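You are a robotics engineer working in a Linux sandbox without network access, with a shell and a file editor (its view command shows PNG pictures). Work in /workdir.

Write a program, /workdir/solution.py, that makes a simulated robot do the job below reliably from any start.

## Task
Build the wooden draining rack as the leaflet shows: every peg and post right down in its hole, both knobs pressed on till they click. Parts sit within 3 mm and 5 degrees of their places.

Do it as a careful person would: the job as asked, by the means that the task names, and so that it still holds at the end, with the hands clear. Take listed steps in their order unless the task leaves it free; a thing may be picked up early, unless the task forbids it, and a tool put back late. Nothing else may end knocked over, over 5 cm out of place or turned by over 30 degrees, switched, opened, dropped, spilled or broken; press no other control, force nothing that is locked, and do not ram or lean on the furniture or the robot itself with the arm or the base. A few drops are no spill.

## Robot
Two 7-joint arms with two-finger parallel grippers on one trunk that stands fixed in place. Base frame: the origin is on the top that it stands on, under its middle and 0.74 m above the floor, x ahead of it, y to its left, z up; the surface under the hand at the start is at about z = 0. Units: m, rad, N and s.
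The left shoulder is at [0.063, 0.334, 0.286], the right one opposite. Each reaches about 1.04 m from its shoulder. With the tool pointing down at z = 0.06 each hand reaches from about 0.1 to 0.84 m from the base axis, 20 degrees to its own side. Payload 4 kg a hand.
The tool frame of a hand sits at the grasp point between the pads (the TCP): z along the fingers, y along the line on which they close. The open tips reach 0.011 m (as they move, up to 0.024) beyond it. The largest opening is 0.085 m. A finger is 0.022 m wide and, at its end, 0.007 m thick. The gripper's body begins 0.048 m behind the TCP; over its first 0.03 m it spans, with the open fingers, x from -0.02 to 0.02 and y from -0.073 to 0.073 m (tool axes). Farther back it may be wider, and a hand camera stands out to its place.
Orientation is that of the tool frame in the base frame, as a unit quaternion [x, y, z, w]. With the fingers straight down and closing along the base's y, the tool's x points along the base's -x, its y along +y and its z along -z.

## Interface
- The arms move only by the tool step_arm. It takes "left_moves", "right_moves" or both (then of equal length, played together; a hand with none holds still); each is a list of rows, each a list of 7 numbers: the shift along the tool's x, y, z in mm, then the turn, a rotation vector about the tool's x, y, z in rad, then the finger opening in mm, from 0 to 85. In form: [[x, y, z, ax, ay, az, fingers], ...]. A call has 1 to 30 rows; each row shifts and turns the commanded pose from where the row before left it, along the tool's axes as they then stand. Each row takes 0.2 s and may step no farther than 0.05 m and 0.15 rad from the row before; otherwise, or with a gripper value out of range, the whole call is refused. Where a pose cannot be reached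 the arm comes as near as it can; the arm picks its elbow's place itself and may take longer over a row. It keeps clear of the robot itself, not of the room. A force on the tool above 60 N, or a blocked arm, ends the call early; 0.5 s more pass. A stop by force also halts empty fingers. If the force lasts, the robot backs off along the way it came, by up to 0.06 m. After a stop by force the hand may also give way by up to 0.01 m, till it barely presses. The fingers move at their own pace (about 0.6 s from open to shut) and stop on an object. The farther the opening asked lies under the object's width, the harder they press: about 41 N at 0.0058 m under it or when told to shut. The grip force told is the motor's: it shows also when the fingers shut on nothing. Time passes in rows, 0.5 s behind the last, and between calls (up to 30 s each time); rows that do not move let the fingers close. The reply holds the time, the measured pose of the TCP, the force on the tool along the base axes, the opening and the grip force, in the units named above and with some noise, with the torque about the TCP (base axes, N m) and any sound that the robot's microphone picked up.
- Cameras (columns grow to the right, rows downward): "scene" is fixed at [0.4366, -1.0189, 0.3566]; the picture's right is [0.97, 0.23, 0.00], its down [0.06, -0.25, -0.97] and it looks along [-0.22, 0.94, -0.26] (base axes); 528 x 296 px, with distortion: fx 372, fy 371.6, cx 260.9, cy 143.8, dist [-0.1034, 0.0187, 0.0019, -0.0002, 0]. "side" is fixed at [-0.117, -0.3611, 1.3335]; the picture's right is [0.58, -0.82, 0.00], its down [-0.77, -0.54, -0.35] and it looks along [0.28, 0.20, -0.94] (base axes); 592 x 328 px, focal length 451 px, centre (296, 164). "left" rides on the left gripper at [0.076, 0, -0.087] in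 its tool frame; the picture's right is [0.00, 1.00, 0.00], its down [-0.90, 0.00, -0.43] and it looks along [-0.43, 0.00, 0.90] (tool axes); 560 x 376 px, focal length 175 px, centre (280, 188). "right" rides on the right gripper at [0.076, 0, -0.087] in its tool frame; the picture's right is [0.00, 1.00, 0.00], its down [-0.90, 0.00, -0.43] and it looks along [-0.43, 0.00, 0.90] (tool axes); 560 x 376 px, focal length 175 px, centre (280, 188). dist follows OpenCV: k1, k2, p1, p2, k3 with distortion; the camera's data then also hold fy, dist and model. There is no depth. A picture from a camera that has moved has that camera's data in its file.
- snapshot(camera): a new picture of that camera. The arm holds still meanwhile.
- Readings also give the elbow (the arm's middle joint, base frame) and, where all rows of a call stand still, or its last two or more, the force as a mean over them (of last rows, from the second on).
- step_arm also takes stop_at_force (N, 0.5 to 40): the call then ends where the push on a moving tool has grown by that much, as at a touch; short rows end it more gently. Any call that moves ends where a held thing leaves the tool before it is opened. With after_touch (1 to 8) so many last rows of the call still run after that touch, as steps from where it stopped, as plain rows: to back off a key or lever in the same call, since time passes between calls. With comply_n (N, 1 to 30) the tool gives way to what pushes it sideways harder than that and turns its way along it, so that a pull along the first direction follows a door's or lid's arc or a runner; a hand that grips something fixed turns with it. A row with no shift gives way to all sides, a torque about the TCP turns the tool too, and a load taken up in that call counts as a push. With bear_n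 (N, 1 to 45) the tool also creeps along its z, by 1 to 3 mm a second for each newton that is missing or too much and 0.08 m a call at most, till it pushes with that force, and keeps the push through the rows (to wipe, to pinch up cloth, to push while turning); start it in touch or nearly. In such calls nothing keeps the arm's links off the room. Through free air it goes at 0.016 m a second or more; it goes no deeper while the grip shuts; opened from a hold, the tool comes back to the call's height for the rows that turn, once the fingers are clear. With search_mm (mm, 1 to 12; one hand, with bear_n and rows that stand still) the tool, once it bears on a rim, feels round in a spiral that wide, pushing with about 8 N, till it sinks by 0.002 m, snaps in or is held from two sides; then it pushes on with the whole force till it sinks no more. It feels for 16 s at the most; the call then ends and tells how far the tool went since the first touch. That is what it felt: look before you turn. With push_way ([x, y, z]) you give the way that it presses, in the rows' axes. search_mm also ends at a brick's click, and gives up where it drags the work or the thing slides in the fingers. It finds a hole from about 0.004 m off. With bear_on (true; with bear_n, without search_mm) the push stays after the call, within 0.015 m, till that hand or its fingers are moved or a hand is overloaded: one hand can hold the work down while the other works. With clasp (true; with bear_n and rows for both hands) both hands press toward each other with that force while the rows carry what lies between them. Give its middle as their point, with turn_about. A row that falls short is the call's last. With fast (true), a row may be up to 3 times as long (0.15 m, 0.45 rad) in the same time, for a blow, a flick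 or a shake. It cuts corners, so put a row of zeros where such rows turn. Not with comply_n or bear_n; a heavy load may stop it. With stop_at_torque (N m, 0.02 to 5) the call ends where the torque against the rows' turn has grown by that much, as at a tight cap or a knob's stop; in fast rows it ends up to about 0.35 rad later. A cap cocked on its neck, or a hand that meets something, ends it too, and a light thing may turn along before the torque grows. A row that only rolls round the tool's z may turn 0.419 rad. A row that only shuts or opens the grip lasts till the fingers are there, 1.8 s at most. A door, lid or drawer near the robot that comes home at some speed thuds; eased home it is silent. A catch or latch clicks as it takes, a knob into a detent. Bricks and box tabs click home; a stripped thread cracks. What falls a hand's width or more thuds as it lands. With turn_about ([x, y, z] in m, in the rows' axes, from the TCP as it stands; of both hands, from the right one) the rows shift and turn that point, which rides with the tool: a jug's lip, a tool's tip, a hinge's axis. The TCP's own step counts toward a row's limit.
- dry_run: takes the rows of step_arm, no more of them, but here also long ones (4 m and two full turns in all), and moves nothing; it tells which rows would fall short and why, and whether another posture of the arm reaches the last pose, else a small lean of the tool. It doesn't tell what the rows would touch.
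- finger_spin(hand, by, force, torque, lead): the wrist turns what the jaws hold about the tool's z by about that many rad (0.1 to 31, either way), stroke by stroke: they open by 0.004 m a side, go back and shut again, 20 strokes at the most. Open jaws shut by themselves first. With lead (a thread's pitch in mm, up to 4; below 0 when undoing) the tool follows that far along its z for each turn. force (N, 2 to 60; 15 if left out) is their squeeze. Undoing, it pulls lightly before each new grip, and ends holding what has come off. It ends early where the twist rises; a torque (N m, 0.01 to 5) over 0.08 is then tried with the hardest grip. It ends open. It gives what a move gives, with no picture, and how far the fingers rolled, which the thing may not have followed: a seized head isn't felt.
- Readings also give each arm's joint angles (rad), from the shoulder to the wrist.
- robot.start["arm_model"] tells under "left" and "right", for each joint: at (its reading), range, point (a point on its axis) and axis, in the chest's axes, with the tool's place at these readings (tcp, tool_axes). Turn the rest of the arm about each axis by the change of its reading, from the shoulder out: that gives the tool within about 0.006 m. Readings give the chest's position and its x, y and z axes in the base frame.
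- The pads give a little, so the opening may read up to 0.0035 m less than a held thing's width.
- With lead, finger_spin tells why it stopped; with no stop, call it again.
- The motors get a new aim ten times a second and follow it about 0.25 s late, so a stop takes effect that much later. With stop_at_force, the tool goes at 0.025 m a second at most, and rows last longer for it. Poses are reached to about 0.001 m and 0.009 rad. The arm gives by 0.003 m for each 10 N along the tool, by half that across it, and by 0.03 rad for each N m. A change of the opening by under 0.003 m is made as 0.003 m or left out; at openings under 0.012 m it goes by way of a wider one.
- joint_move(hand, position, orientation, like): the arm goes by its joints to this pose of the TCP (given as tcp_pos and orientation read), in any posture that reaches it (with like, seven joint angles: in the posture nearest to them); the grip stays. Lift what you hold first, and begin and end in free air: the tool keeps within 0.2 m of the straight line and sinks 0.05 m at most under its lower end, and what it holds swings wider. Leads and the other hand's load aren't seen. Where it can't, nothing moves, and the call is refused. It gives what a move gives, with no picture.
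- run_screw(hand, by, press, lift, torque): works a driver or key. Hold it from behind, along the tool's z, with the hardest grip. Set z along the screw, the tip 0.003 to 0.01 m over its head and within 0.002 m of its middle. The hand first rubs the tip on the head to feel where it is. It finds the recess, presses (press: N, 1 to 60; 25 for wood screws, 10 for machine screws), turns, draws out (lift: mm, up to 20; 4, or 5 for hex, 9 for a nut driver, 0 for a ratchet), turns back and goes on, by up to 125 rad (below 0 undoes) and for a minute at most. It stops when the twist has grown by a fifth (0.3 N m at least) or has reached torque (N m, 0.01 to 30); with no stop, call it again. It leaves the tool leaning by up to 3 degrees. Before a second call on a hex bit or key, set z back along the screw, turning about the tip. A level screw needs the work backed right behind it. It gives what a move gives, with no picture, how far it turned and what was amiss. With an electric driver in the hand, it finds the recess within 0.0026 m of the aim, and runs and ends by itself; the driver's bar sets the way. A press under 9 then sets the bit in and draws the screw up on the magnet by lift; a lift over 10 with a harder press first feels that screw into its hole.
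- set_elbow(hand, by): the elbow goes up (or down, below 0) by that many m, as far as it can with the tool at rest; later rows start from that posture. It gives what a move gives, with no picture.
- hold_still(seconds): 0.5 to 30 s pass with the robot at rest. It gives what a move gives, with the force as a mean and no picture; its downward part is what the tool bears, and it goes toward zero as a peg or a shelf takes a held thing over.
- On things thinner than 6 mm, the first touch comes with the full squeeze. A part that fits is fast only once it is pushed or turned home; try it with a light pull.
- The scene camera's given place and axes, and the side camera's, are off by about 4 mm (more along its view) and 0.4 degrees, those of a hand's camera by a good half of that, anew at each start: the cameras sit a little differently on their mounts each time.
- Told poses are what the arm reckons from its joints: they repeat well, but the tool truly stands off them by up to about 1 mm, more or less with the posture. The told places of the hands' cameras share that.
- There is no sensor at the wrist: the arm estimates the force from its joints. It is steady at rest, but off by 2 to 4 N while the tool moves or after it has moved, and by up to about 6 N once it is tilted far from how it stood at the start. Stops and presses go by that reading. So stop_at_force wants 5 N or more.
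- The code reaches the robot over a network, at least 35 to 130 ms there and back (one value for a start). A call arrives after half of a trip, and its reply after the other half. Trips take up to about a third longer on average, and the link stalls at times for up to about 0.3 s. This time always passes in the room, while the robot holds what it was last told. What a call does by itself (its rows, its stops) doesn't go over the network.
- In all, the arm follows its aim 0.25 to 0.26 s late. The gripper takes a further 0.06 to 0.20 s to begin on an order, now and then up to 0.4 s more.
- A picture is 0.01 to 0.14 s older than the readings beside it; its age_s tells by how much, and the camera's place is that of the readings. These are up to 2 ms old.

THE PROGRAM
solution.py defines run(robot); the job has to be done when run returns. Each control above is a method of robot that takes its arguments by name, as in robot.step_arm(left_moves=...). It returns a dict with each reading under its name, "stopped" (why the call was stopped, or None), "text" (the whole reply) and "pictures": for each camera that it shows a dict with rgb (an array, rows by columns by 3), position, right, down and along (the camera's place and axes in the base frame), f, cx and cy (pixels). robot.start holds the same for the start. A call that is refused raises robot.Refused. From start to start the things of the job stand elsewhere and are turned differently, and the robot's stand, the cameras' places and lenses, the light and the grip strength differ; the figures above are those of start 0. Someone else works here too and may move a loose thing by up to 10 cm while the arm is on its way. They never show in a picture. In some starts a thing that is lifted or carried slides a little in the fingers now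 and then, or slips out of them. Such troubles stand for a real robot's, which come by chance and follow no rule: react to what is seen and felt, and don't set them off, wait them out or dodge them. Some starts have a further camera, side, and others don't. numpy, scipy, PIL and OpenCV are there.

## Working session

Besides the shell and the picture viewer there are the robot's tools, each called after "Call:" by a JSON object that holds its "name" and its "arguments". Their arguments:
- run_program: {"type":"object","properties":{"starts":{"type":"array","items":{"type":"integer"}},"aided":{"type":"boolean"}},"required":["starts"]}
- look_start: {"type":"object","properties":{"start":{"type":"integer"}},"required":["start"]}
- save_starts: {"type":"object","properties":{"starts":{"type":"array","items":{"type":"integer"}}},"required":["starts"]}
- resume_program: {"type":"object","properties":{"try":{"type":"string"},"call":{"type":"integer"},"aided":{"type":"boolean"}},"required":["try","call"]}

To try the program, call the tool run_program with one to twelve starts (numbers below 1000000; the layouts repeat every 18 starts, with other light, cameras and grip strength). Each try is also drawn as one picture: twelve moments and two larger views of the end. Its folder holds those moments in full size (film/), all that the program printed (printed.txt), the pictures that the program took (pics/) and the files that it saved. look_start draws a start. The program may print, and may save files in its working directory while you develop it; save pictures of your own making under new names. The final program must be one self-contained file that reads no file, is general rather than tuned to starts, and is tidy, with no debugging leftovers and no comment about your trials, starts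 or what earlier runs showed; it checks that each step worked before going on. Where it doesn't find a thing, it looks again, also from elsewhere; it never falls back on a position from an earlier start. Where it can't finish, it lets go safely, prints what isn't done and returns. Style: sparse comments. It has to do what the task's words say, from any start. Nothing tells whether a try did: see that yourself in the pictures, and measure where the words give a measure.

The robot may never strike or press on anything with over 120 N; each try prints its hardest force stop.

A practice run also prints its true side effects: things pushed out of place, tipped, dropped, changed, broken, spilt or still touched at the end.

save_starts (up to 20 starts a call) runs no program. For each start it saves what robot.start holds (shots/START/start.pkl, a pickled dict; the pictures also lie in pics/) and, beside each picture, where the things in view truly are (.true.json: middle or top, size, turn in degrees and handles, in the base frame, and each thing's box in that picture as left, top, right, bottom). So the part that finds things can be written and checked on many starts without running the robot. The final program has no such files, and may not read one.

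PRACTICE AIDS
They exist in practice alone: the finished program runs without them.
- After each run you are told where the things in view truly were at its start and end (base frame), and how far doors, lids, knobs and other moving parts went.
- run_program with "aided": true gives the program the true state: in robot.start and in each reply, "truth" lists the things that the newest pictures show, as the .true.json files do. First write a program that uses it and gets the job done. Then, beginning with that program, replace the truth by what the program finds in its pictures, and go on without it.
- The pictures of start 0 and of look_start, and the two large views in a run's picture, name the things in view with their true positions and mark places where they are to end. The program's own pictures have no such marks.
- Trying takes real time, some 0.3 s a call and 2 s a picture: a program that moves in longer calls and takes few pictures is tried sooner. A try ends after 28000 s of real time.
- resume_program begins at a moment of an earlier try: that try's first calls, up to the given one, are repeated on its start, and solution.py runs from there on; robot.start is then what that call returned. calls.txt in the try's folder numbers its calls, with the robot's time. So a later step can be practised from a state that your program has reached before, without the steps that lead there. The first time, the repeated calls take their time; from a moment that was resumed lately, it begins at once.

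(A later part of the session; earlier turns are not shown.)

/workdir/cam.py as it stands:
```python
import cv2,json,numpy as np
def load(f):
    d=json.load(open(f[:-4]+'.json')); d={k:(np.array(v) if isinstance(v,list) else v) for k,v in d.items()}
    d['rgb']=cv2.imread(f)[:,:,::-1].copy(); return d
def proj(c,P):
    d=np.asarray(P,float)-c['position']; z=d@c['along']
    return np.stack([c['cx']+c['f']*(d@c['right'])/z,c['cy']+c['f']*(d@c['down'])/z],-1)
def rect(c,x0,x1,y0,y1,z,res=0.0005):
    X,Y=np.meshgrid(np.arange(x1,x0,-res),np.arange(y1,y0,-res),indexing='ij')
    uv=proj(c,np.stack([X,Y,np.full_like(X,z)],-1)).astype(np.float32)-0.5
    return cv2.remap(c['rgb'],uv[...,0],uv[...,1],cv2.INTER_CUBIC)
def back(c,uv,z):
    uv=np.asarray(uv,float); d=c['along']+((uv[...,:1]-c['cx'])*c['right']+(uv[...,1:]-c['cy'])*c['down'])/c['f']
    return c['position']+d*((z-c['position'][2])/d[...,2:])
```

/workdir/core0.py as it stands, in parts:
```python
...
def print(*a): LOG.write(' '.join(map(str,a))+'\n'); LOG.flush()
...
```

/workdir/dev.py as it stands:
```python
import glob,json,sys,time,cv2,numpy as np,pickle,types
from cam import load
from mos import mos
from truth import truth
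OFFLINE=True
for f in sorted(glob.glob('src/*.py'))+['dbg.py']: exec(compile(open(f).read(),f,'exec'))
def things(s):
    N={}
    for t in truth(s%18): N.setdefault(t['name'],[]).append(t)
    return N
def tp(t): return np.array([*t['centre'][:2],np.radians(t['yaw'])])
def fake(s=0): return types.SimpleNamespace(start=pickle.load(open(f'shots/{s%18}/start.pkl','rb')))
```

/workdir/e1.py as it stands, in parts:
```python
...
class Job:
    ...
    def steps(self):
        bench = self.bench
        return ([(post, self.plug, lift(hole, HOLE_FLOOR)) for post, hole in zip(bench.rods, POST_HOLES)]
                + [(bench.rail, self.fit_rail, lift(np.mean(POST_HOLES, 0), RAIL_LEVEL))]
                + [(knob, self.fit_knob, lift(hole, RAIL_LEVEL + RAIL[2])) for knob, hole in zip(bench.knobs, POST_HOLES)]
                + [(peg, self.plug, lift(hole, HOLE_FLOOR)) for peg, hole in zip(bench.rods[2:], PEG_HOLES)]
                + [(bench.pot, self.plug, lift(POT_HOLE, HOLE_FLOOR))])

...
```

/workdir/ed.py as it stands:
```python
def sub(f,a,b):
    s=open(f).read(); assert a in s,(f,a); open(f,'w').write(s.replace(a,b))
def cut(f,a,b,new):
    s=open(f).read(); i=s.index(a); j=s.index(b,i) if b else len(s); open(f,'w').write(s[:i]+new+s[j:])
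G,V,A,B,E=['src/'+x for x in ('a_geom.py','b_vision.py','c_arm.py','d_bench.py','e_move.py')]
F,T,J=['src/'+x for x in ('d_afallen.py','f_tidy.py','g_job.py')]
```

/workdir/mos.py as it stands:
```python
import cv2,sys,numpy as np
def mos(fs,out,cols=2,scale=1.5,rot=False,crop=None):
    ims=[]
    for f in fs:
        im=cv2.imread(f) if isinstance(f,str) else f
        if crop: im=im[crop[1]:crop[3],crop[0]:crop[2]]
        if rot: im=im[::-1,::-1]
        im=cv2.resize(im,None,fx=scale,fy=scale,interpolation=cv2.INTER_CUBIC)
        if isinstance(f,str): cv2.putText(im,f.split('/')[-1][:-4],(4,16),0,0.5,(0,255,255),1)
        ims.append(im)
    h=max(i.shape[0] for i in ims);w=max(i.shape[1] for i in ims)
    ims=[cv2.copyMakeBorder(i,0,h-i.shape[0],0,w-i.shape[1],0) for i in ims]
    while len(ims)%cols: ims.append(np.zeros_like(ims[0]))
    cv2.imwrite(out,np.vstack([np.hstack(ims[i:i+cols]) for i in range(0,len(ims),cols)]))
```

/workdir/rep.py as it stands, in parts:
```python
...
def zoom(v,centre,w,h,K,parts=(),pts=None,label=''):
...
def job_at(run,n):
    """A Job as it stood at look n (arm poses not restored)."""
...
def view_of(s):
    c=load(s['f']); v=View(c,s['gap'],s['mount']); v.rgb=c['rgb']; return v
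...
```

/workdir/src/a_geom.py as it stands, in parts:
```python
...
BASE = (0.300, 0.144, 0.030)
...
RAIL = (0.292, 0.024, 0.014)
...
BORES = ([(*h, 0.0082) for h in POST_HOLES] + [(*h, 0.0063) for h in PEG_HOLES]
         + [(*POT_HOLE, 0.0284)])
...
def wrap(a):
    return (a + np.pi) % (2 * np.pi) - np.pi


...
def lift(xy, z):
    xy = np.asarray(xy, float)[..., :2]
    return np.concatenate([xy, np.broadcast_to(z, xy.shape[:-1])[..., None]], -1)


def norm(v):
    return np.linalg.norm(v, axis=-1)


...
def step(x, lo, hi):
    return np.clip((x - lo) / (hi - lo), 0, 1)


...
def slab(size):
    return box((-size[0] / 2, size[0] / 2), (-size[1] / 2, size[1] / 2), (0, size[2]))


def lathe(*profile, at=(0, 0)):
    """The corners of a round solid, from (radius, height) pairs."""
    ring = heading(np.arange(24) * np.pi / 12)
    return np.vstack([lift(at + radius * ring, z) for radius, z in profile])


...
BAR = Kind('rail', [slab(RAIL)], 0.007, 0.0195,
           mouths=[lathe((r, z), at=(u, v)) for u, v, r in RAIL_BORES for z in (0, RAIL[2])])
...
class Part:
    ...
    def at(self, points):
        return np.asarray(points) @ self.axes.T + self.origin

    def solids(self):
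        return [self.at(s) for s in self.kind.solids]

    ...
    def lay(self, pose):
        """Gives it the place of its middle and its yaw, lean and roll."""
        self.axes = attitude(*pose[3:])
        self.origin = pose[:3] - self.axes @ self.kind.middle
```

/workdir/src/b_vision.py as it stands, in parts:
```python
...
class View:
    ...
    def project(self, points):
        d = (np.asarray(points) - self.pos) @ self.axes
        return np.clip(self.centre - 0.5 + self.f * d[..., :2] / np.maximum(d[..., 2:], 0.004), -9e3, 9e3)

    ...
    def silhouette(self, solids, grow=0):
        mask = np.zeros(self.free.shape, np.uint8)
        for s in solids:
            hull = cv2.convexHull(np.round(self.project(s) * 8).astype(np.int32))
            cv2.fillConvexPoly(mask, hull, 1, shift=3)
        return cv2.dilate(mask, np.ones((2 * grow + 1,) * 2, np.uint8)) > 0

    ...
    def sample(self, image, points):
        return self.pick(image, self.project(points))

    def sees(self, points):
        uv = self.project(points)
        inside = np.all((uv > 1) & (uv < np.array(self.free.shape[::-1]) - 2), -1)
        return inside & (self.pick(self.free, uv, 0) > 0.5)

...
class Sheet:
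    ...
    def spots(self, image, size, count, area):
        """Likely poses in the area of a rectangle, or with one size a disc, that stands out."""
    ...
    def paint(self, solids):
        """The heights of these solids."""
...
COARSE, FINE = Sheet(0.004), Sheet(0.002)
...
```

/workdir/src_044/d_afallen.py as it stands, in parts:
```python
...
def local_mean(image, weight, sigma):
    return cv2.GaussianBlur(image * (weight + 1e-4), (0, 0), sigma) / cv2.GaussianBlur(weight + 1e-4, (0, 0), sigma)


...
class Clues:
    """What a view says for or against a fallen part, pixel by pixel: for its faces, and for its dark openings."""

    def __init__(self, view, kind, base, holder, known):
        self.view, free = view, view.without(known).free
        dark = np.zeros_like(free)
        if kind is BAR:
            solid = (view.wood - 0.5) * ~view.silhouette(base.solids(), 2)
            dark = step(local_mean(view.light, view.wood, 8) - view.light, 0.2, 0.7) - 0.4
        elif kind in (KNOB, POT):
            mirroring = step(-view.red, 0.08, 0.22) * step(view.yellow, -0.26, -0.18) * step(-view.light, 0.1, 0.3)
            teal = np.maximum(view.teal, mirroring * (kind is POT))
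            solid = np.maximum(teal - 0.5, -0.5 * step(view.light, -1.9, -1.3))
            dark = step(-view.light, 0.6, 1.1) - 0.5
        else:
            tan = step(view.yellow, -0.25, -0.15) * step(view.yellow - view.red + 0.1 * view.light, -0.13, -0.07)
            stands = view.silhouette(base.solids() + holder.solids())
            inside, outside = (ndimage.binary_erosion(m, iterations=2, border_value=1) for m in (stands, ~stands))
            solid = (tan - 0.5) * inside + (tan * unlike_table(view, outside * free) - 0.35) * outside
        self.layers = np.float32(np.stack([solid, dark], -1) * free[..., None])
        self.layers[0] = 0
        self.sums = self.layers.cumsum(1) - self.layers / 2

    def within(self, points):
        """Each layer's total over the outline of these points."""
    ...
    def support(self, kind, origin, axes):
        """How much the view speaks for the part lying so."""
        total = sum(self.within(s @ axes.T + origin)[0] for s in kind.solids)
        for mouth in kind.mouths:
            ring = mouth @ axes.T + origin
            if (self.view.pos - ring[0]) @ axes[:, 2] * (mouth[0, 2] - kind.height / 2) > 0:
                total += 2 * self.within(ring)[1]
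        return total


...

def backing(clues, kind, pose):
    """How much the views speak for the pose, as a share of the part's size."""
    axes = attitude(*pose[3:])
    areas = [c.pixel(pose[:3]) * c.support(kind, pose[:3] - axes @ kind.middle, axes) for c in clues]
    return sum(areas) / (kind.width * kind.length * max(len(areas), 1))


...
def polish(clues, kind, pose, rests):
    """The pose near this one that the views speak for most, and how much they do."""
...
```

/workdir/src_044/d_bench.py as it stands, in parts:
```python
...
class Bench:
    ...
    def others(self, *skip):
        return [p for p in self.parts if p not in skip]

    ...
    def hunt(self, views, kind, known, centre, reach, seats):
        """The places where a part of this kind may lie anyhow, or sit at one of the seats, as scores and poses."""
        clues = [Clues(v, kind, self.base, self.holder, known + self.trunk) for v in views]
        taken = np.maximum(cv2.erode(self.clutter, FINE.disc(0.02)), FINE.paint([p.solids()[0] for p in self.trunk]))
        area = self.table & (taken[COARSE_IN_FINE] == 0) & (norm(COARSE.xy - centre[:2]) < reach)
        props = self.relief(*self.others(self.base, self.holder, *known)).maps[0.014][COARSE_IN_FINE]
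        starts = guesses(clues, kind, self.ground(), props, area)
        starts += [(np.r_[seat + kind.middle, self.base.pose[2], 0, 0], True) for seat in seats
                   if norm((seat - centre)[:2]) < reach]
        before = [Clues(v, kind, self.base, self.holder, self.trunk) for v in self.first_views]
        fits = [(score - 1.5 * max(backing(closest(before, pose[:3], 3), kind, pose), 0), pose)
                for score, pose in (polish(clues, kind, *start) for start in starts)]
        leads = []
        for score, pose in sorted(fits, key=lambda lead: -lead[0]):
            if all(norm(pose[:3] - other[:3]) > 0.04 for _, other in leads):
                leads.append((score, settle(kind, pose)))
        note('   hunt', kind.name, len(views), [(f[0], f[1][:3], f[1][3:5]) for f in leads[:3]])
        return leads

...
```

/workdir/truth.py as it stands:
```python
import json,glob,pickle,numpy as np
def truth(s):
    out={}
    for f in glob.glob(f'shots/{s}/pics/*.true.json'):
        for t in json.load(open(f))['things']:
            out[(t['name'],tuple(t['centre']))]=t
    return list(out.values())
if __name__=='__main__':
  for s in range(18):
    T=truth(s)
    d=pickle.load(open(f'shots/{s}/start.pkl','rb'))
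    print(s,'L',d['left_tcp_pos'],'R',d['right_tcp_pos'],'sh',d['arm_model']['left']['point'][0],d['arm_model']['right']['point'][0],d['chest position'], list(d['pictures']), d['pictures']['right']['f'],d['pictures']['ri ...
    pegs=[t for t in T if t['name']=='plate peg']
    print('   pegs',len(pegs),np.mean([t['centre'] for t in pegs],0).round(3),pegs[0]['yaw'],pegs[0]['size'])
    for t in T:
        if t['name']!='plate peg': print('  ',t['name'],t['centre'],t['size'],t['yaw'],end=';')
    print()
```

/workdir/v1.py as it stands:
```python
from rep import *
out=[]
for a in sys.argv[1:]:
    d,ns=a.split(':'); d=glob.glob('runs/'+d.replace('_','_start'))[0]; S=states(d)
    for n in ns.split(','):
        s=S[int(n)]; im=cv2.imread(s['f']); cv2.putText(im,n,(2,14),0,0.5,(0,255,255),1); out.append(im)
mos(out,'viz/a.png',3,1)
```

```bash
cd /workdir && PYTHONPATH=.:$PYTHONPATH python3 v1.py 047_2042:59,60,61 047_2045:40,41,42; cat rep.py; sed -n 1,135p src/b_vision.py
```

```text
from dev import *
import dev
def states(d):
    S=[];f=open(d+'/state.pkl','rb')
    try:
        while 1: S.append(pickle.load(f))
    except EOFError: pass
    fs=sorted((x for x in glob.glob(d+'/pics/*.png') if not x.split('/')[-1].startswith('000')),key=lambda x:int(x.split('/')[-1].split('_')[0]))
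    return {s['n']:dict(s,f=fs[s['n']-1]) for s in S}
def scene(s):
    B=Bench([Arm(fake(),n,[]) for n in ('left','right')]); c=load(s['f'])
    for p,(o,a) in zip(B.parts,s['parts']): p.origin,p.axes=o.copy(),a.copy()
    B.holder.riders=[p for p in B.rods if abs(p.origin[2]-0.008)<1e-6]
    v=View(c,s['gap'],s['mount']); v.rgb=c['rgb']
    return B,v,(B.parts[s['load']] if s['load'] is not None else None)
def zoom(v,centre,w,h,K,parts=(),pts=None,label=''):
    x0,y0=int(np.clip(centre[0]-w/2,0,560-w)),int(np.clip(centre[1]-h/2,0,376-h))
    im=cv2.resize(v.rgb[y0:y0+h,x0:x0+w,::-1],None,fx=K,fy=K,interpolation=cv2.INTER_CUBIC)
    def dr(U,col):
        for u in U: cv2.circle(im,tuple(np.round((u-[x0,y0]+0.5)*K-0.5).astype(int)),0 if K<4 else 1,col,-1)
    for p in parts:
        for s in p.solids(): dr(outline(v,s)[0][::2],(0,255,0))
    if pts is not None: dr(v.project(pts),(0,0,255))
    cv2.putText(im,str(label),(2,12),0,0.45,(0,255,255),1)
    return im
def job_at(run,n):
    """A Job as it stood at look n (arm poses not restored)."""
    d=glob.glob('runs/'+run.replace('_','_start'))[0]; S=states(d)
    J=Job(fake()); B=J.bench
    def setp(s):
        for p,(o,a) in zip(B.parts,s['parts']): p.origin,p.axes=o.copy(),a.copy()
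    setp(S[15]); mounts={S[k]['arm']:S[k]['mount'] for k in sorted(S)}
    first=[View(load(S[k]['f']),S[k]['gap'],mounts[S[k]['arm']]) for k in range(1,15)]
    B.find_table(first[:8]); B.map_clutter(first)
    if hasattr(B,'remember'): B.remember(first[:8])
    setp(S[n])
    B.holder.riders=[p for p in B.rods if abs(p.origin[2]-0.008)<1e-6]
    B.base.riders=[p for p in B.parts[2:] if any(norm(p.origin-B.base.at(s[2]))<0.0015 for s in J.steps)]
    return J,S
def view_of(s):
    c=load(s['f']); v=View(c,s['gap'],s['mount']); v.rgb=c['rgb']; return v
def topmap(B,*skip,K=1):
    h=B.heights(*skip)[1]; im=cv2.applyColorMap(np.uint8(np.clip(h*850,0,255)),cv2.COLORMAP_JET); im[(h==0)]=255; im[(h==0)&~B.table[FINE_IN_COARSE]]=160
    return np.ascontiguousarray(im[::-1,::-1])
def mp(xy): i,j=FINE.index(xy); return (int(FINE.shape[1]-1-j),int(FINE.shape[0]-1-i))
if __name__=='__main__':
    out=[]
    for a in sys.argv[1:]:
        d,ns=a.split(':'); d=glob.glob('runs/'+d.replace('_','_start'))[0]; S=states(d)
        for n in ns.split(','):
            B,v,p=scene(S[int(n)])
            out.append(zoom(v,(280,200),90,150,3,[p] if p else [],BASE_SHAPE.points(v,B.base.pose)[0],a.split(':')[0]+':'+n))
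    mos(out,'viz/a.png',6,1)


# ---------------------------------------------------------------- seeing

class View:
    """A hand camera's picture, its colours taken relative to the table's."""

    def __init__(self, picture, gap, mount):
        self.f = picture['f']
        self.centre = np.array([picture['cx'], picture['cy']], float)
        self.told = np.asarray(picture['position'], float)
        u, _, vt = np.linalg.svd(np.stack([picture[k] for k in ('right', 'down', 'along')], 1))
        self.told_axes = u @ vt
        self.remount(mount)
        c, s = np.cos(0.446), np.sin(0.446)
        self.tool_axes = self.told_axes @ np.array([[0, 1, 0], [-c, 0, -s], [-s, 0, c]])
        self.tool = self.told - self.tool_axes @ CAMERA
        rgb = np.asarray(picture['rgb'], np.float32)[..., :3]
        self.free = np.ones(rgb.shape[:2], np.float32)
        self.free[int(self.centre[1] + 0.72 * self.f):] = 0
        fingers = [s @ self.tool_axes.T + self.tool for s in gripper_solids(gap)[:8]]
        self.between = self.free * ~self.silhouette(fingers, 1)
        self.free[self.silhouette(fingers, 7)] = 0
        log = np.log(cv2.GaussianBlur(rgb, (0, 0), 0.8) + 6)
        lab = np.stack([log.mean(2), log[..., 0] - log[..., 1], log[..., 1] - log[..., 2]], -1)
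        pixels = lab[self.free > 0][::7]
        pixels = pixels[(pixels[:, 1] > 0.05) & (pixels[:, 1] < 0.45)]
        table = np.array([4.9, 0.23, 0.38])
        if len(pixels) > 100:
            pixels = pixels[pixels[:, 2] > np.percentile(pixels[:, 2], 90) - 0.08]
            table = np.median(pixels[pixels[:, 0] >= np.percentile(pixels[:, 0], 30)], 0)
        light, red, yellow = np.moveaxis((lab - table).astype(np.float32), -1, 0)
        self.light, self.red, self.yellow = light, red, yellow
        self.grey = cv2.GaussianBlur(rgb @ np.float32([0.45, 0.55, 0]), (0, 0), 0.6)
        paint = np.exp(table[0] + np.array([[2, 1], [-1, 1], [-1, -2]]) @ table[1:] / 3)
        tones = cv2.GaussianBlur(rgb, (0, 0), 0.6) / np.float32(paint)
        self.gold, self.jade = tones @ np.float32([-0.3, 1, -0.35]), tones @ np.float32([-0.75, 1, 0])
        vivid = step(-red, 0.33, 0.55)
        self.teal = vivid * step(yellow, -0.6, -0.45)
        self.wood = step(red - yellow - 0.1 * light, 0.1, 0.2) * step(red, -0.17, -0.1) * step(-light, 0, 0.15)
        self.slate = (step(-red, 0.1, 0.17) * step(-yellow, 0.2, 0.28) * step(-light, 0.1, 0.3)
                      * step(light, -1.3, -1.05) * (1 - vivid))
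        self.table = (step(yellow - 0.12 * np.minimum(light, 0), -0.16, -0.1) * step(red, -0.16, -0.11)
                      * step(yellow - red, -0.14, -0.1) * step(-yellow, -0.28, -0.2) * step(light, -1.0, -0.8))

    def remount(self, mount):
        self.pos = self.told + self.told_axes @ mount[:3]
        self.axes = self.told_axes @ Rotation.from_rotvec(mount[3:]).as_matrix()

    def project(self, points):
        d = (np.asarray(points) - self.pos) @ self.axes
        return np.clip(self.centre - 0.5 + self.f * d[..., :2] / np.maximum(d[..., 2:], 0.004), -9e3, 9e3)

    def ray(self, uv):
        return lift((np.asarray(uv) + 0.5 - self.centre) / self.f, 1.0) @ self.axes.T

    def back(self, uv, z):
        d = self.ray(uv)
        return self.pos + d * ((z - self.pos[2]) / d[..., 2])[..., None]

    def silhouette(self, solids, grow=0):
        mask = np.zeros(self.free.shape, np.uint8)
        for s in solids:
            hull = cv2.convexHull(np.round(self.project(s) * 8).astype(np.int32))
            cv2.fillConvexPoly(mask, hull, 1, shift=3)
        return cv2.dilate(mask, np.ones((2 * grow + 1,) * 2, np.uint8)) > 0

    def cut(self, solid):
        """The piece of a convex solid that lies before the camera."""
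        depth = ((solid - self.pos) @ self.axes[:, 2:]) - 0.015
        front, behind = depth[:, 0] > 0, depth[:, 0] <= 0
        share = depth[front, None] / (depth[front, None] - depth[behind])
        return np.vstack([solid[front], *(solid[front, None] * (1 - share) + solid[behind] * share)])

    def without(self, parts, grow=2):
        """The same view with these parts left out."""
        view, solids = copy.copy(self), [self.cut(s) for p in parts for s in p.solids()]
        view.free = self.free * ~self.silhouette([s for s in solids if len(s)], grow)
        return view

    def close_up(self):
        """The same view, right up to the fingers."""
        view = copy.copy(self)
        view.free = self.between
        return view

    def pick(self, image, uv, order=1):
        values = ndimage.map_coordinates(image, uv.reshape(-1, 2).T[::-1], order=order, mode='nearest')
        return values.reshape(uv.shape[:-1])

    def sample(self, image, points):
        return self.pick(image, self.project(points))

    def sees(self, points):
        uv = self.project(points)
        inside = np.all((uv > 1) & (uv < np.array(self.free.shape[::-1]) - 2), -1)
        return inside & (self.pick(self.free, uv, 0) > 0.5)

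    def edges(self, image, points, normals, reach):
        uv = self.project(points)
        along = self.project(points + 0.001 * normals) - uv
        found, rise = self.rises(image, uv, along / np.maximum(norm(along), 1e-9)[:, None], reach)
        return found, rise * self.sees(points)

    def rises(self, image, uv, along, reach):
        """Pixels near these where the image rises most in the given ways, and by how much."""
        t = np.arange(-reach - 0.5, reach + 0.6, 0.25)
        line = self.pick(image, uv[:, None] + t[:, None] * along[:, None])
        rise = ndimage.gaussian_filter1d(line, 2.0, axis=1, order=1, mode='nearest') * 4
        k = np.clip(rise.argmax(1), 1, len(t) - 2)
        a, b, c = (rise[np.arange(len(k)), k + i] for i in (-1, 0, 1))
        shift = t[k] + 0.125 * (a - c) / np.minimum(a - 2 * b + c, -1e-9)
        good = (abs(shift) < reach) & (b >= a) & (b >= c)
        return uv + np.where(good, shift, 0)[:, None] * along, np.where(good, np.maximum(b, 0), 0)


class Shape:
    """Edge points of a flat part in its own frame; normals point from dark to light.

    With by_hue its outline must show in colour too, which a shadow's edge does not.
    Bores that may be filled don't count in a search.
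    """

    def __init__(self, size, bores=(), outline=1.0, level=0.0, by_hue=False, filled=False):
        self.level, self.top = level, level + size[2]
        uv, normal, group = [], [], []
        for axis, s in itertools.product((0, 1), (-1, 1)):
            n = np.eye(2)[axis] * s
            run = np.linspace(-1, 1, int(size[1 - axis] / 0.008) + 4) * (size[1 - axis] / 2 - 0.004)
            uv.append(n * size[axis] / 2 + run[:, None] * np.eye(2)[1 - axis])
            normal.append(np.tile(n, (len(run), 1)))
            group += [-1] * len(run)
        for i, (u, v, r) in enumerate(bores):
            n = heading(np.linspace(0, 2 * np.pi, 20 if r < 0.02 else 40, endpoint=False))
            uv.append((u, v) + r * n)
```

View /workdir/viz/a.png

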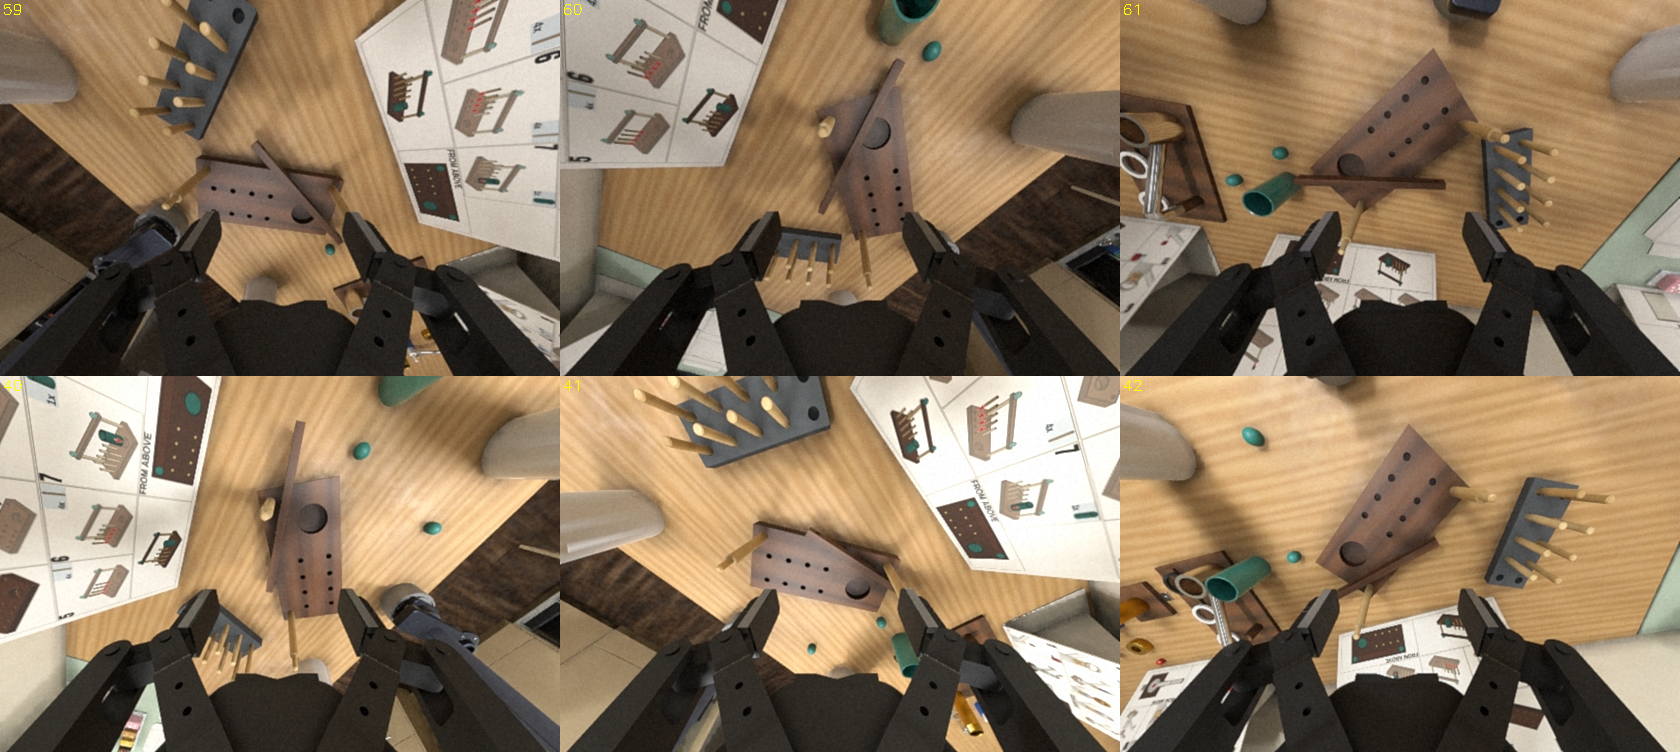

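```bash
cd /workdir && python3 - <<'E'
import glob,json
for f in sorted(glob.glob('runs/*/drops.jsonl')):
    for l in open(f):
        d=json.loads(l); t=d.get('truth')
        if t and t.get('name')=='cloth rail' and (t['centre'][2]>0.008): print(f,d['looks'][0],d['looks'][-1],t['centre'],t['yaw'],t.get('tilt'))
E
ls t_*.py; sed -n 1,40p t_hunt.py 2>/dev/null
```

```text
runs/017_start12/drops.jsonl 31 33 [0.225, 0.121, 0.037] -92.0 0
runs/017_start7/drops.jsonl 31 33 [0.308, -0.132, 0.033] -124.0 166
runs/017_start8/drops.jsonl 29 30 [0.454, -0.235, 0.012] 83.0 90
runs/021_start19/drops.jsonl 130 135 [0.345, -0.045, 0.042] -89.0 90
runs/047_start2042/drops.jsonl 59 75 [0.323, -0.097, 0.042] 98.0 90
runs/047_start2045/drops.jsonl 40 74 [0.359, -0.041, 0.042] -73.0 90
t_cal.py
t_find.py
t_prep.py
t_rail.py
t_rel.py
t_shows.py
t_sight.py
```

```bash
cd /workdir && cat > t_hunt.py <<'E'
from rep import *
import dev,json
from multiprocessing import Pool
def case(a):
    f,d=a; run=f.split('/')[1].replace('_start','_'); t=d['truth']; out=''
    try:
        J,S=job_at(run,d['looks'][0]); B=J.bench
        loose=[p for p in B.others(B.rail) if p not in (B.base,B.holder)]
        vs=[view_of(S[n]) for n in d['looks'][:3]]; t0=time.time()
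        leads=B.hunt(vs,BAR,loose,np.array(t['centre']),0.35,[B.base.at(J.steps[2][2])])
        out='%s z%.3f tilt %d %.0fs '%(run,t['centre'][2],t['tilt'],time.time()-t0)
        for s,p in leads[:2]: out+=' | %.3f err %s yaw %.1f lean %.0f roll %.0f'%(s,((p[:3]-t['centre'])*1000).round(),np.degrees(wrap(2*(p[3]-np.radians(t['yaw'])))/2),np.degrees(p[4]),np.degrees(p[5]))
    except Exception as e: out=run+' '+repr(e)
    return out
if __name__=='__main__':
    cs=[(f,json.loads(l)) for f in sorted(glob.glob('runs/*/drops.jsonl')) for l in open(f)]
    cs=[c for c in cs if (c[1].get('truth') or {}).get('name')=='cloth rail']
    if len(sys.argv)>1: cs=[c for c in cs if c[1]['truth']['centre'][2]>0.008]
    with Pool(4) as P:
        for o in P.map(case,cs): print(o)
E
nproc; PYTHONPATH=.:$PYTHONPATH python3 t_hunt.py
```

```text
2
017_10 z0.007 tilt 0 6s  | 0.415 err [0. 1. 0.] yaw -0.0 lean 0 roll 0 | 0.187 err [-6. -8. 52.] yaw 3.0 lean 21 roll 0
017_12 z0.037 tilt 0 5s  | -0.100 err [  9. -12. 115.] yaw -15.3 lean 0 roll 0 | -0.144 err [-285.  193.  -25.] yaw 1.0 lean 0 roll 90
017_6 z0.007 tilt 0 4s  | 0.479 err [-1.  1.  0.] yaw 0.2 lean 0 roll 0 | 0.382 err [-46.  -6.   0.] yaw -0.7 lean 0 roll 0
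017_7 z0.033 tilt 166 5s  | 0.229 err [-2. -1. -4.] yaw -0.2 lean 9 roll 0 | 0.082 err [25. 37. -5.] yaw -0.1 lean 8 roll 0
017_8 z0.012 tilt 90 4s  | 0.264 err [-0.  0.  0.] yaw 0.5 lean 0 roll 90 | 0.177 err [ -5. -42.   0.] yaw -0.1 lean 0 roll 90
017_9 z0.007 tilt 0 7s  | 0.399 err [ 1. -0.  0.] yaw -0.3 lean 0 roll 0 | 0.198 err [-15. -41.   5.] yaw -0.6 lean 0 roll 90
018_20 z0.007 tilt 0 4s  | 0.431 err [0. 0. 0.] yaw -0.2 lean 0 roll 0 | 0.282 err [ 2. 46.  0.] yaw -0.0 lean 0 roll 0
021_19 z0.007 tilt 0 4s  | 0.476 err [3. 2. 0.] yaw -0.4 lean 0 roll 0 | -0.024 err [365. -85. 145.] yaw -4.1 lean 0 roll 0
021_19 z0.007 tilt 0 4s  | 0.506 err [2. 5. 0.] yaw -0.5 lean 0 roll 0 | 0.315 err [ 13. -40.   0.] yaw -0.1 lean 0 roll 0
021_19 z0.042 tilt 90 5s  | 0.092 err [ 185. -173.   41.] yaw 4.7 lean 30 roll 90 | 0.016 err [191. -72. -30.] yaw 6.1 lean 0 roll 90
024_422 z0.007 tilt 0 4s  | 0.475 err [ 1. -3.  0.] yaw -0.4 lean 0 roll 0 | 0.208 err [ -8. -64.   5.] yaw -0.4 lean 0 roll 90
024_423 z0.007 tilt 0 4s  | 0.468 err [-0. -1.  0.] yaw 0.4 lean 0 roll 0 | 0.293 err [  2. -52.   0.] yaw 1.1 lean 0 roll 0
027_452 z0.007 tilt 0 5s  | 0.479 err [ 2. -2.  0.] yaw -0.2 lean 0 roll 0 | 0.195 err [ -1. -62.   0.] yaw -0.1 lean 0 roll 0
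027_452 z0.007 tilt 0 4s  | 0.533 err [3. 0. 0.] yaw 0.4 lean 0 roll 0 | 0.197 err [18. -2. 50.] yaw 10.0 lean 18 roll 90
027_452 z0.007 tilt 0 4s  | 0.522 err [3. 0. 0.] yaw -0.0 lean 0 roll 0 | 0.203 err [  31. -111.   -0.] yaw 11.9 lean 0 roll 0
027_452 z0.007 tilt 0 3s  | 0.498 err [ 2. -2. -0.] yaw 0.1 lean 0 roll 0 | 0.310 err [-14. -47.   0.] yaw 0.0 lean 0 roll 0
027_454 z0.007 tilt 0 4s  | 0.431 err [-2.  1.  0.] yaw 0.1 lean 0 roll 0 | 0.289 err [ -5. -52.  -0.] yaw -0.3 lean 0 roll 0
027_459 z0.007 tilt 0 5s  | 0.480 err [-1.  0.  0.] yaw -0.4 lean 0 roll 0 | 0.229 err [33. 67.  0.] yaw 0.1 lean 0 roll 0
027_466 z0.007 tilt 0 4s  | 0.487 err [ 1. -0.  0.] yaw -0.5 lean 0 roll 0 | 0.309 err [  8. -51.  -0.] yaw -0.2 lean 0 roll 0
028_479 z0.007 tilt 0 5s  | 0.517 err [-0.  0.  0.] yaw -0.5 lean 0 roll 0 | 0.207 err [ -5. -72.   5.] yaw -0.9 lean 0 roll 90
047_2034 z0.007 tilt 180 5s  | 0.464 err [-1. -0.  0.] yaw -0.2 lean 0 roll 0 | 0.317 err [ 21. -46.   0.] yaw 0.6 lean 0 roll 0
047_2035 z0.007 tilt 0 4s  | 0.511 err [-1. -2.  0.] yaw -0.1 lean 0 roll 0 | 0.264 err [-10. -53.   0.] yaw -0.8 lean 0 roll 0
047_2035 z0.007 tilt 0 4s  | 0.517 err [-0.  0.  0.] yaw 0.2 lean 0 roll 0 | 0.259 err [ -6. -55.   6.] yaw -1.2 lean -2 roll 0
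047_2036 z0.007 tilt 0 5s  | 0.542 err [ 1. -3.  0.] yaw 0.1 lean 0 roll 0 | 0.319 err [ -1. -56.   0.] yaw 0.5 lean 0 roll 0
047_2037 z0.007 tilt 0 5s  | 0.470 err [3. 1. 0.] yaw -0.2 lean 0 roll 0 | 0.284 err [ 1. 56.  0.] yaw -0.3 lean 0 roll 0
047_2037 z0.007 tilt 0 5s  | 0.534 err [1. 2. 0.] yaw -0.8 lean 0 roll 0 | 0.344 err [ 1. 45.  0.] yaw -0.8 lean 0 roll 0
047_2037 z0.007 tilt 0 4s  | 0.467 err [-56. -55.   0.] yaw -1.0 lean 0 roll 0 | 0.289 err [-37. -19.   0.] yaw -1.0 lean 0 roll 0
047_2037 z0.007 tilt 0 3s  | 0.471 err [2. 0. 0.] yaw 0.1 lean 0 roll 0 | 0.269 err [-22. -44.   0.] yaw -0.0 lean 0 roll 0
047_2038 z0.007 tilt 0 4s  | 0.435 err [ 1. -1.  0.] yaw -0.1 lean 0 roll 0 | 0.324 err [  2. -42.  -0.] yaw 0.0 lean 0 roll 0
047_2039 z0.007 tilt 0 4s  | 0.486 err [ 0. -0.  0.] yaw 0.0 lean 0 roll 0 | 0.217 err [ -72. -269.   68.] yaw -73.9 lean 26 roll 90
047_2040 z0.007 tilt 0 4s  | 0.486 err [ 0. -1.  0.] yaw -0.4 lean 0 roll 0 | 0.281 err [-3. 48.  5.] yaw -0.2 lean 0 roll 90
047_2040 z0.007 tilt 0 4s  | 0.467 err [1. 0. 0.] yaw -0.7 lean 0 roll 0 | 0.165 err [   1. -100.    0.] yaw -1.4 lean 0 roll 0
047_2041 z0.007 tilt 0 4s  | 0.469 err [-1.  0.  0.] yaw 0.4 lean 0 roll 0 | 0.231 err [-6. 52.  5.] yaw 0.4 lean 0 roll 90
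047_2042 z0.007 tilt 0 4s  | 0.509 err [-0. -1.  0.] yaw -0.6 lean 0 roll 0 | 0.277 err [ -3. -47.   5.] yaw -1.5 lean 0 roll 90
047_2042 z0.042 tilt 90 5s  | 0.025 err [   9. -100.   -5.] yaw 10.6 lean 0 roll 0 | -0.005 err [188. -62.  52.] yaw 14.3 lean 35 roll 90
047_2043 z0.007 tilt 0 3s  | 0.479 err [-1. -3.  0.] yaw 0.0 lean 0 roll 0 | 0.157 err [32. 70.  5.] yaw 0.4 lean 0 roll 90
047_2044 z0.007 tilt 0 3s  | 0.451 err [2. 0. 0.] yaw 0.5 lean 0 roll 0 | 0.279 err [-2. 47.  0.] yaw 0.2 lean 0 roll 0
047_2045 z0.042 tilt 90 2s  | 0.129 err [ 222. -107.   -7.] yaw 6.2 lean 11 roll 0 | 0.058 err [179. -26.  50.] yaw 9.6 lean 34 roll 90
```

```bash
cd /workdir && cat > /tmp/t2.py <<'E'
from rep import *
import json
out=[]
for run,ns in (('017_12',(31,32,33)),('021_19',(130,131,132)),('047_2042',(59,60,61)),('047_2045',(40,41,42))):
    J,S=job_at(run,ns[0]); B=J.bench
    for n in ns:
        v=view_of(S[n]); c=v.project(B.base.origin); x0,y0=int(np.clip(c[0]-130,0,300)),int(np.clip(c[1]-110,0,156))
        im=np.clip(v.rgb[y0:y0+220,x0:x0+260,::-1]*1.4,0,255).astype(np.uint8)
        top=v.silhouette([B.base.at(slab(BASE)[1::2])])
        m=np.median(v.light[top&(v.free>0)])
        g=np.uint8(np.clip((v.light-m)*220+170,0,255))[y0:y0+220,x0:x0+260]
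        out+= [im,cv2.cvtColor(g,cv2.COLOR_GRAY2BGR)]
mos(out,'viz/a.png',6,1.1)
E
PYTHONPATH=.:$PYTHONPATH python3 /tmp/t2.py
```

```text
(no output)
```

View /workdir/viz/a.png

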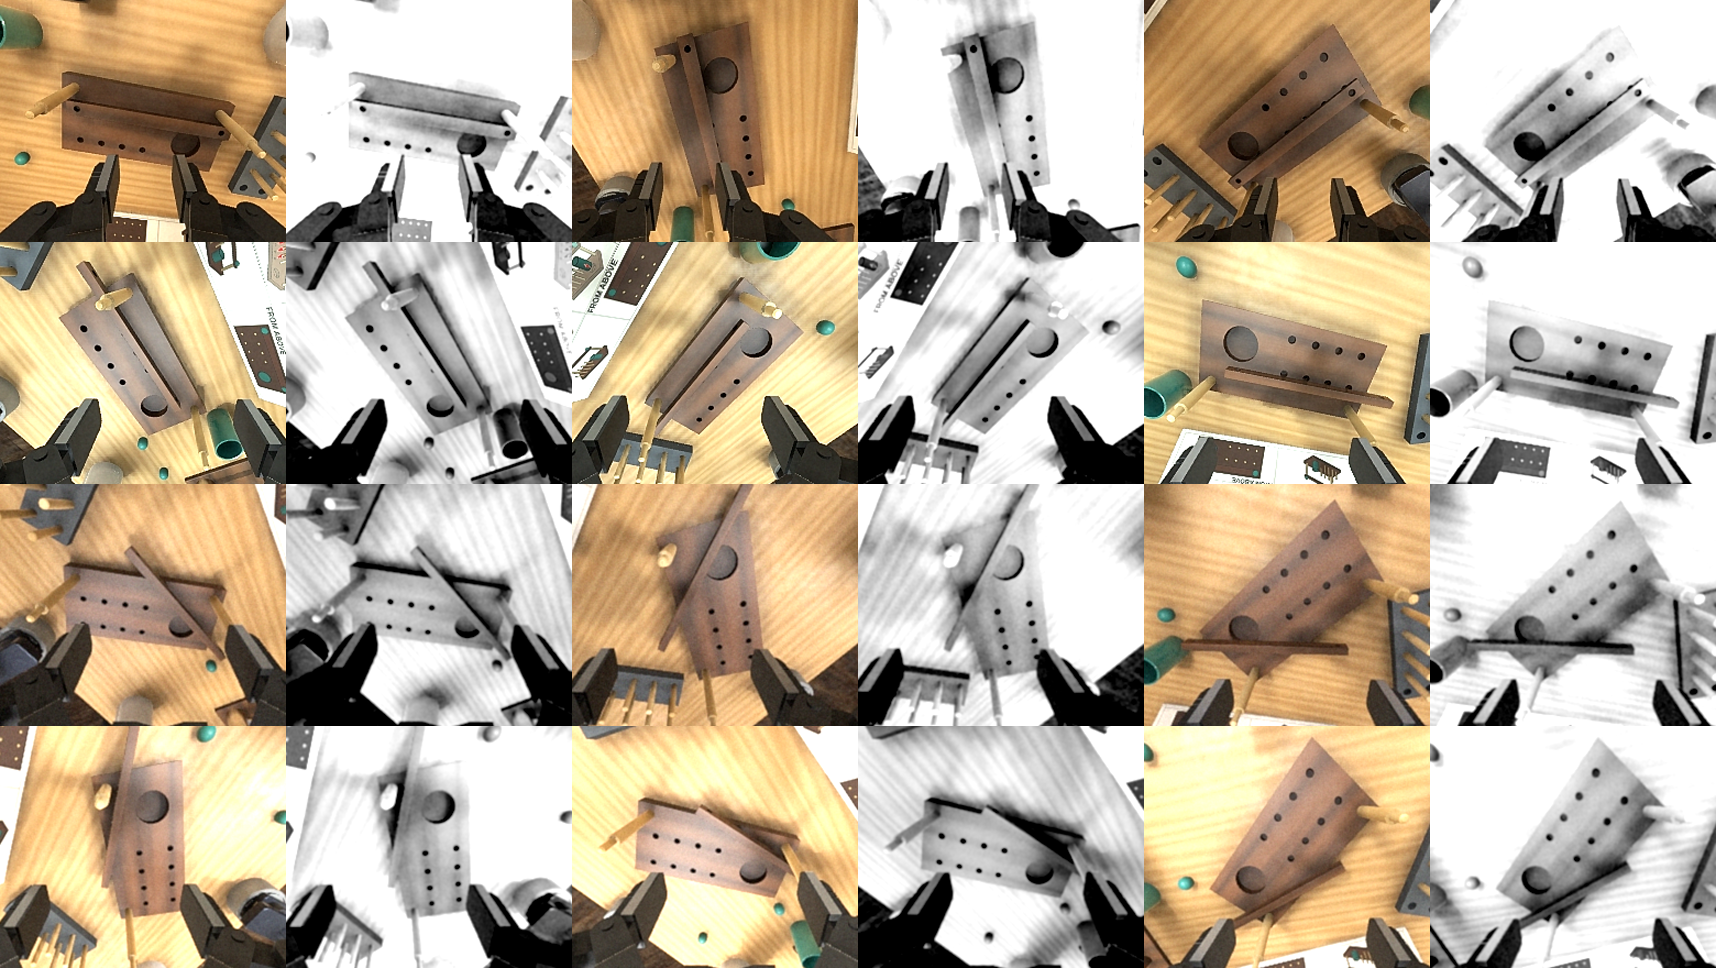

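```bash
cd /workdir && sed -n '/^class Grid/,$p' src/b_vision.py
```

```text
(no output)
```

```bash
cd /workdir && sed -n '268,340p' src/b_vision.py
```

```text
        weight = step(rise, 0.3 * contrast, contrast) * view.pick(view.free, found, 0)
        off = ((found - uv) * normal).sum(1)
        for _ in range(5):
            w = weight / (1 + ((off - rows @ x) / 0.4) ** 2)
            x += np.linalg.solve(rows.T @ (rows * w[:, None]) + np.diag([0.2, 0.2, 3.0]),
                                 rows.T @ (w * (off - rows @ x)) - [0, 0, 3.0 * x[2]])
    agree = (abs(off - rows @ x) < 0.8) & (weight > 0.2)
    shown = view.pick(view.free, uv + x[:2], 0) > 0
    return x[:2], (agree @ share) / max(shown @ share, 0.5 * share.sum())


class Sheet:
    """A grid over the table."""

    def __init__(self, cell, x=(-0.15, 0.8), y=(-0.8, 0.75)):
        self.cell, self.origin = cell, np.array([x[0], y[0]])
        self.xy = np.stack(np.meshgrid(np.arange(*x, cell), np.arange(*y, cell), indexing='ij'), -1)
        self.shape = self.xy.shape[:2]

    def index(self, xy):
        ij = np.round((np.asarray(xy)[..., :2] - self.origin) / self.cell).astype(int)
        return np.clip(ij[..., 0], 0, self.shape[0] - 1), np.clip(ij[..., 1], 0, self.shape[1] - 1)

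    def mosaic(self, views, layer, z):
        points = lift(self.xy, z)
        total, weight = np.zeros(self.shape), np.full(self.shape, 1e-3)
        for v in views:
            w = v.sees(points) * ((v.pos[2] - z) / norm(points - v.pos)) ** 4
            total += w * v.sample(getattr(v, layer), points)
            weight += w
        return (total / weight).astype(np.float32)

    def offsets(self, reach):
        n = int(reach / self.cell) + 1
        return np.stack(np.mgrid[-n:n + 1, -n:n + 1], -1) * self.cell

    def disc(self, radius):
        return (norm(self.offsets(radius)) <= radius + 1e-6).astype(np.uint8)

    def spots(self, image, size, count, area):
        """Likely poses in the area of a rectangle, or with one size a disc, that stands out."""
        offsets = self.offsets(norm(size[:2]) / 2 + 0.02)
        best, angle = np.full(self.shape, -9.0), np.zeros(self.shape)
        for a in np.arange(0, np.pi, 0.035) if len(size) > 1 else [0]:
            if len(size) > 1:
                out = (abs(turn(offsets, -a)) - np.array(size[:2]) / 2).max(-1)
            else:
                out = norm(offsets) - size[0] / 2
            inner, ring = out < 0, (out > 0.003) & (out < 0.018)
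            score = cv2.filter2D(image, -1, np.float32(inner / inner.sum() - ring / ring.sum()),
                                 borderType=cv2.BORDER_CONSTANT)
            angle[score > best] = a
            best = np.maximum(best, score)
        found, best[~area] = [], -9
        for _ in range(count):
            ij = np.unravel_index(best.argmax(), best.shape)
            found.append((best[ij], np.r_[self.xy[ij], angle[ij]]))
            best[norm(self.xy - self.xy[ij]) < min(size[0], 0.05)] = -9
        return found

    def paint(self, solids):
        """The heights of these solids."""
        heights = np.zeros(self.shape, np.float32)
        for s in sorted(solids, key=lambda s: s[:, 2].max()):
            corners = np.round((s[:, :2] - self.origin)[:, ::-1] / self.cell * 8).astype(np.int32)
            cv2.fillConvexPoly(heights, cv2.convexHull(corners), float(s[:, 2].max()), shift=3)
        return heights


COARSE, FINE = Sheet(0.004), Sheet(0.002)
COARSE_IN_FINE, FINE_IN_COARSE = FINE.index(COARSE.xy), COARSE.index(FINE.xy)
```

```bash
cd /workdir && cat > /tmp/e.py <<'E'
from ed import *
sub(F,'''    """What a view says for or against a fallen part, pixel by pixel: for its faces, and for its dark openings."""
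''','''    """What a view says for or against a fallen part, pixel by pixel: for its faces, its dark openings, its top.

    The rail is of the base's wood, and shows on it only by a top that is lighter than its sides and its shadow.
    """
''')
sub(F,"        dark = np.zeros_like(free)\n","        dark = lit = np.zeros_like(free)\n")
sub(F,"""            dark = step(local_mean(view.light, view.wood, 8) - view.light, 0.2, 0.7) - 0.4
""","""            dark = step(local_mean(view.light, view.wood, 8) - view.light, 0.2, 0.7) - 0.4
            bores = [base.at(lathe((r, BASE[2]), at=(u, v))) for u, v, r in BORES]
            plain = free * ndimage.binary_erosion(view.silhouette([base.at(base.kind.corners[1::2])]), iterations=2)
            plain *= ~view.silhouette(bores, 1)
            lit = 0.5 * plain * np.tanh((view.light - local_mean(view.light, plain, 3)) / 0.08)
""")
sub(F,"np.stack([solid, dark], -1)","np.stack([solid, dark, lit], -1)")
sub(F,"""        for mouth in kind.mouths:
""","""        if kind is BAR and origin[2] < 0.06:
            corners = kind.corners @ axes.T + origin
            total += self.within(corners[np.argsort(corners[:, 2])[4:]])[2]
        for mouth in kind.mouths:
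""")
sub(F,"""def backing(clues, kind, pose):""",'''def perches(clues, base):
    """Likely poses of the rail on top of the base, flat and on its edge."""
    for roll, width, height in ((0, RAIL[1], RAIL[2]), (np.pi / 2, RAIL[2], RAIL[1])):
        points = lift(COARSE.xy, BASE[2] + height)
        image = sum(c.view.sample(c.layers @ np.float32([1, 0, 1]), points) * c.view.sees(points) for c in clues)
        for _, (x, y, yaw) in COARSE.spots(image, (RAIL[0], width), 2, COARSE.paint(base.solids()) > 0):
            yield np.array([x, y, BASE[2] + height / 2, yaw, 0, roll]), True


def backing(clues, kind, pose):''')
sub(B,"""        before = [Clues(""","""        if kind is BAR and clues and norm((self.base.origin - centre)[:2]) < reach + 0.17:
            starts += perches(clues, self.base)
        before = [Clues(""")
E
PYTHONPATH=. python3 /tmp/e.py && PYTHONPATH=.:$PYTHONPATH python3 t_hunt.py 1
```

```text
017_12 z0.037 tilt 0 7s  | 0.086 err [-6.  1.  5.] yaw -0.9 lean 0 roll 90 | 0.008 err [ 78. -10.   5.] yaw -2.2 lean 0 roll 90
017_7 z0.033 tilt 166 7s  | 0.229 err [-2. -1. -4.] yaw -0.2 lean 9 roll 0 | 0.078 err [25. 37. -5.] yaw 1.4 lean 8 roll 0
017_8 z0.012 tilt 90 5s  | 0.264 err [-0.  0.  0.] yaw 0.3 lean 0 roll 90 | 0.177 err [ -5. -42.   0.] yaw -0.0 lean 0 roll 90
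021_19 z0.042 tilt 90 7s  | 0.186 err [ 3. -1. -0.] yaw 0.1 lean 0 roll 90 | 0.092 err [ 185. -173.   41.] yaw 4.7 lean 30 roll 90
047_2042 z0.042 tilt 90 3s  | 0.165 err [-1.  2. -0.] yaw -0.3 lean 0 roll 90 | 0.039 err [-9. 57. -0.] yaw -0.1 lean 0 roll 90
047_2045 z0.042 tilt 90 3s  | 0.146 err [ 0.  1. -0.] yaw 0.7 lean 0 roll 90 | 0.129 err [ 222. -107.   -7.] yaw 6.2 lean 11 roll 0
```

```bash
cd /workdir && cat > /tmp/t3.py <<'E'
from rep import *
np.set_printoptions(precision=4)
J,S=job_at('017_12',31); B=J.bench
vs=[view_of(S[n]) for n in (31,32,33)]
loose=[p for p in B.others(B.rail) if p not in (B.base,B.holder)]
cl=[Clues(v,BAR,B.base,B.holder,loose+B.trunk) for v in vs]
for st in list(perches(cl,B.base))+[(np.array([0.225,0.121,0.037,np.radians(-92),0,0]),True)]:
    print(st[0],backing(cl,BAR,st[0]),polish(cl,BAR,*st))
s,p=polish(cl,BAR,*st); B.rail.lay(p)
out=[]
for v,c in zip(vs,cl):
    out.append(zoom(v,v.project(B.rail.middle),240,200,2,[B.rail]))
for v,c in zip(vs,cl):
    v.rgb=np.uint8(np.clip(c.layers[...,2:]*250+128,0,255)).repeat(3,2); out.append(zoom(v,v.project(B.rail.middle),240,200,2,[],B.rail.at(BAR.corners[1::2])))
mos(out,'viz/a.png',3,1)
E
PYTHONPATH=.:$PYTHONPATH python3 /tmp/t3.py
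```

```text
[0.182 0.112 0.037 1.54  0.    0.   ] 0.006509200206811677 (np.float64(0.028297347072693154), array([0.1858, 0.1129, 0.037 , 1.5437, 0.    , 0.    ]))
[0.306 0.108 0.037 1.505 0.    0.   ] -0.023068063274296696 (np.float64(-0.016001322358756048), array([0.3048, 0.1078, 0.037 , 1.5202, 0.    , 0.    ]))
[0.222  0.124  0.042  1.505  0.     1.5708] 0.06601183966152287 (np.float64(0.08999101524567112), array([0.2187, 0.1215, 0.042 , 1.5204, 0.    , 1.5708]))
[0.306  0.108  0.042  1.505  0.     1.5708] -0.0027471435801891485 (np.float64(0.009480000190921774), array([0.303 , 0.111 , 0.042 , 1.4967, 0.    , 1.5708]))
[ 0.225   0.121   0.037  -1.6057  0.      0.    ] 0.14816918819041108 (np.float64(0.166096854129897), array([ 0.2252,  0.1216,  0.037 , -1.6125,  0.    ,  0.    ]))
```

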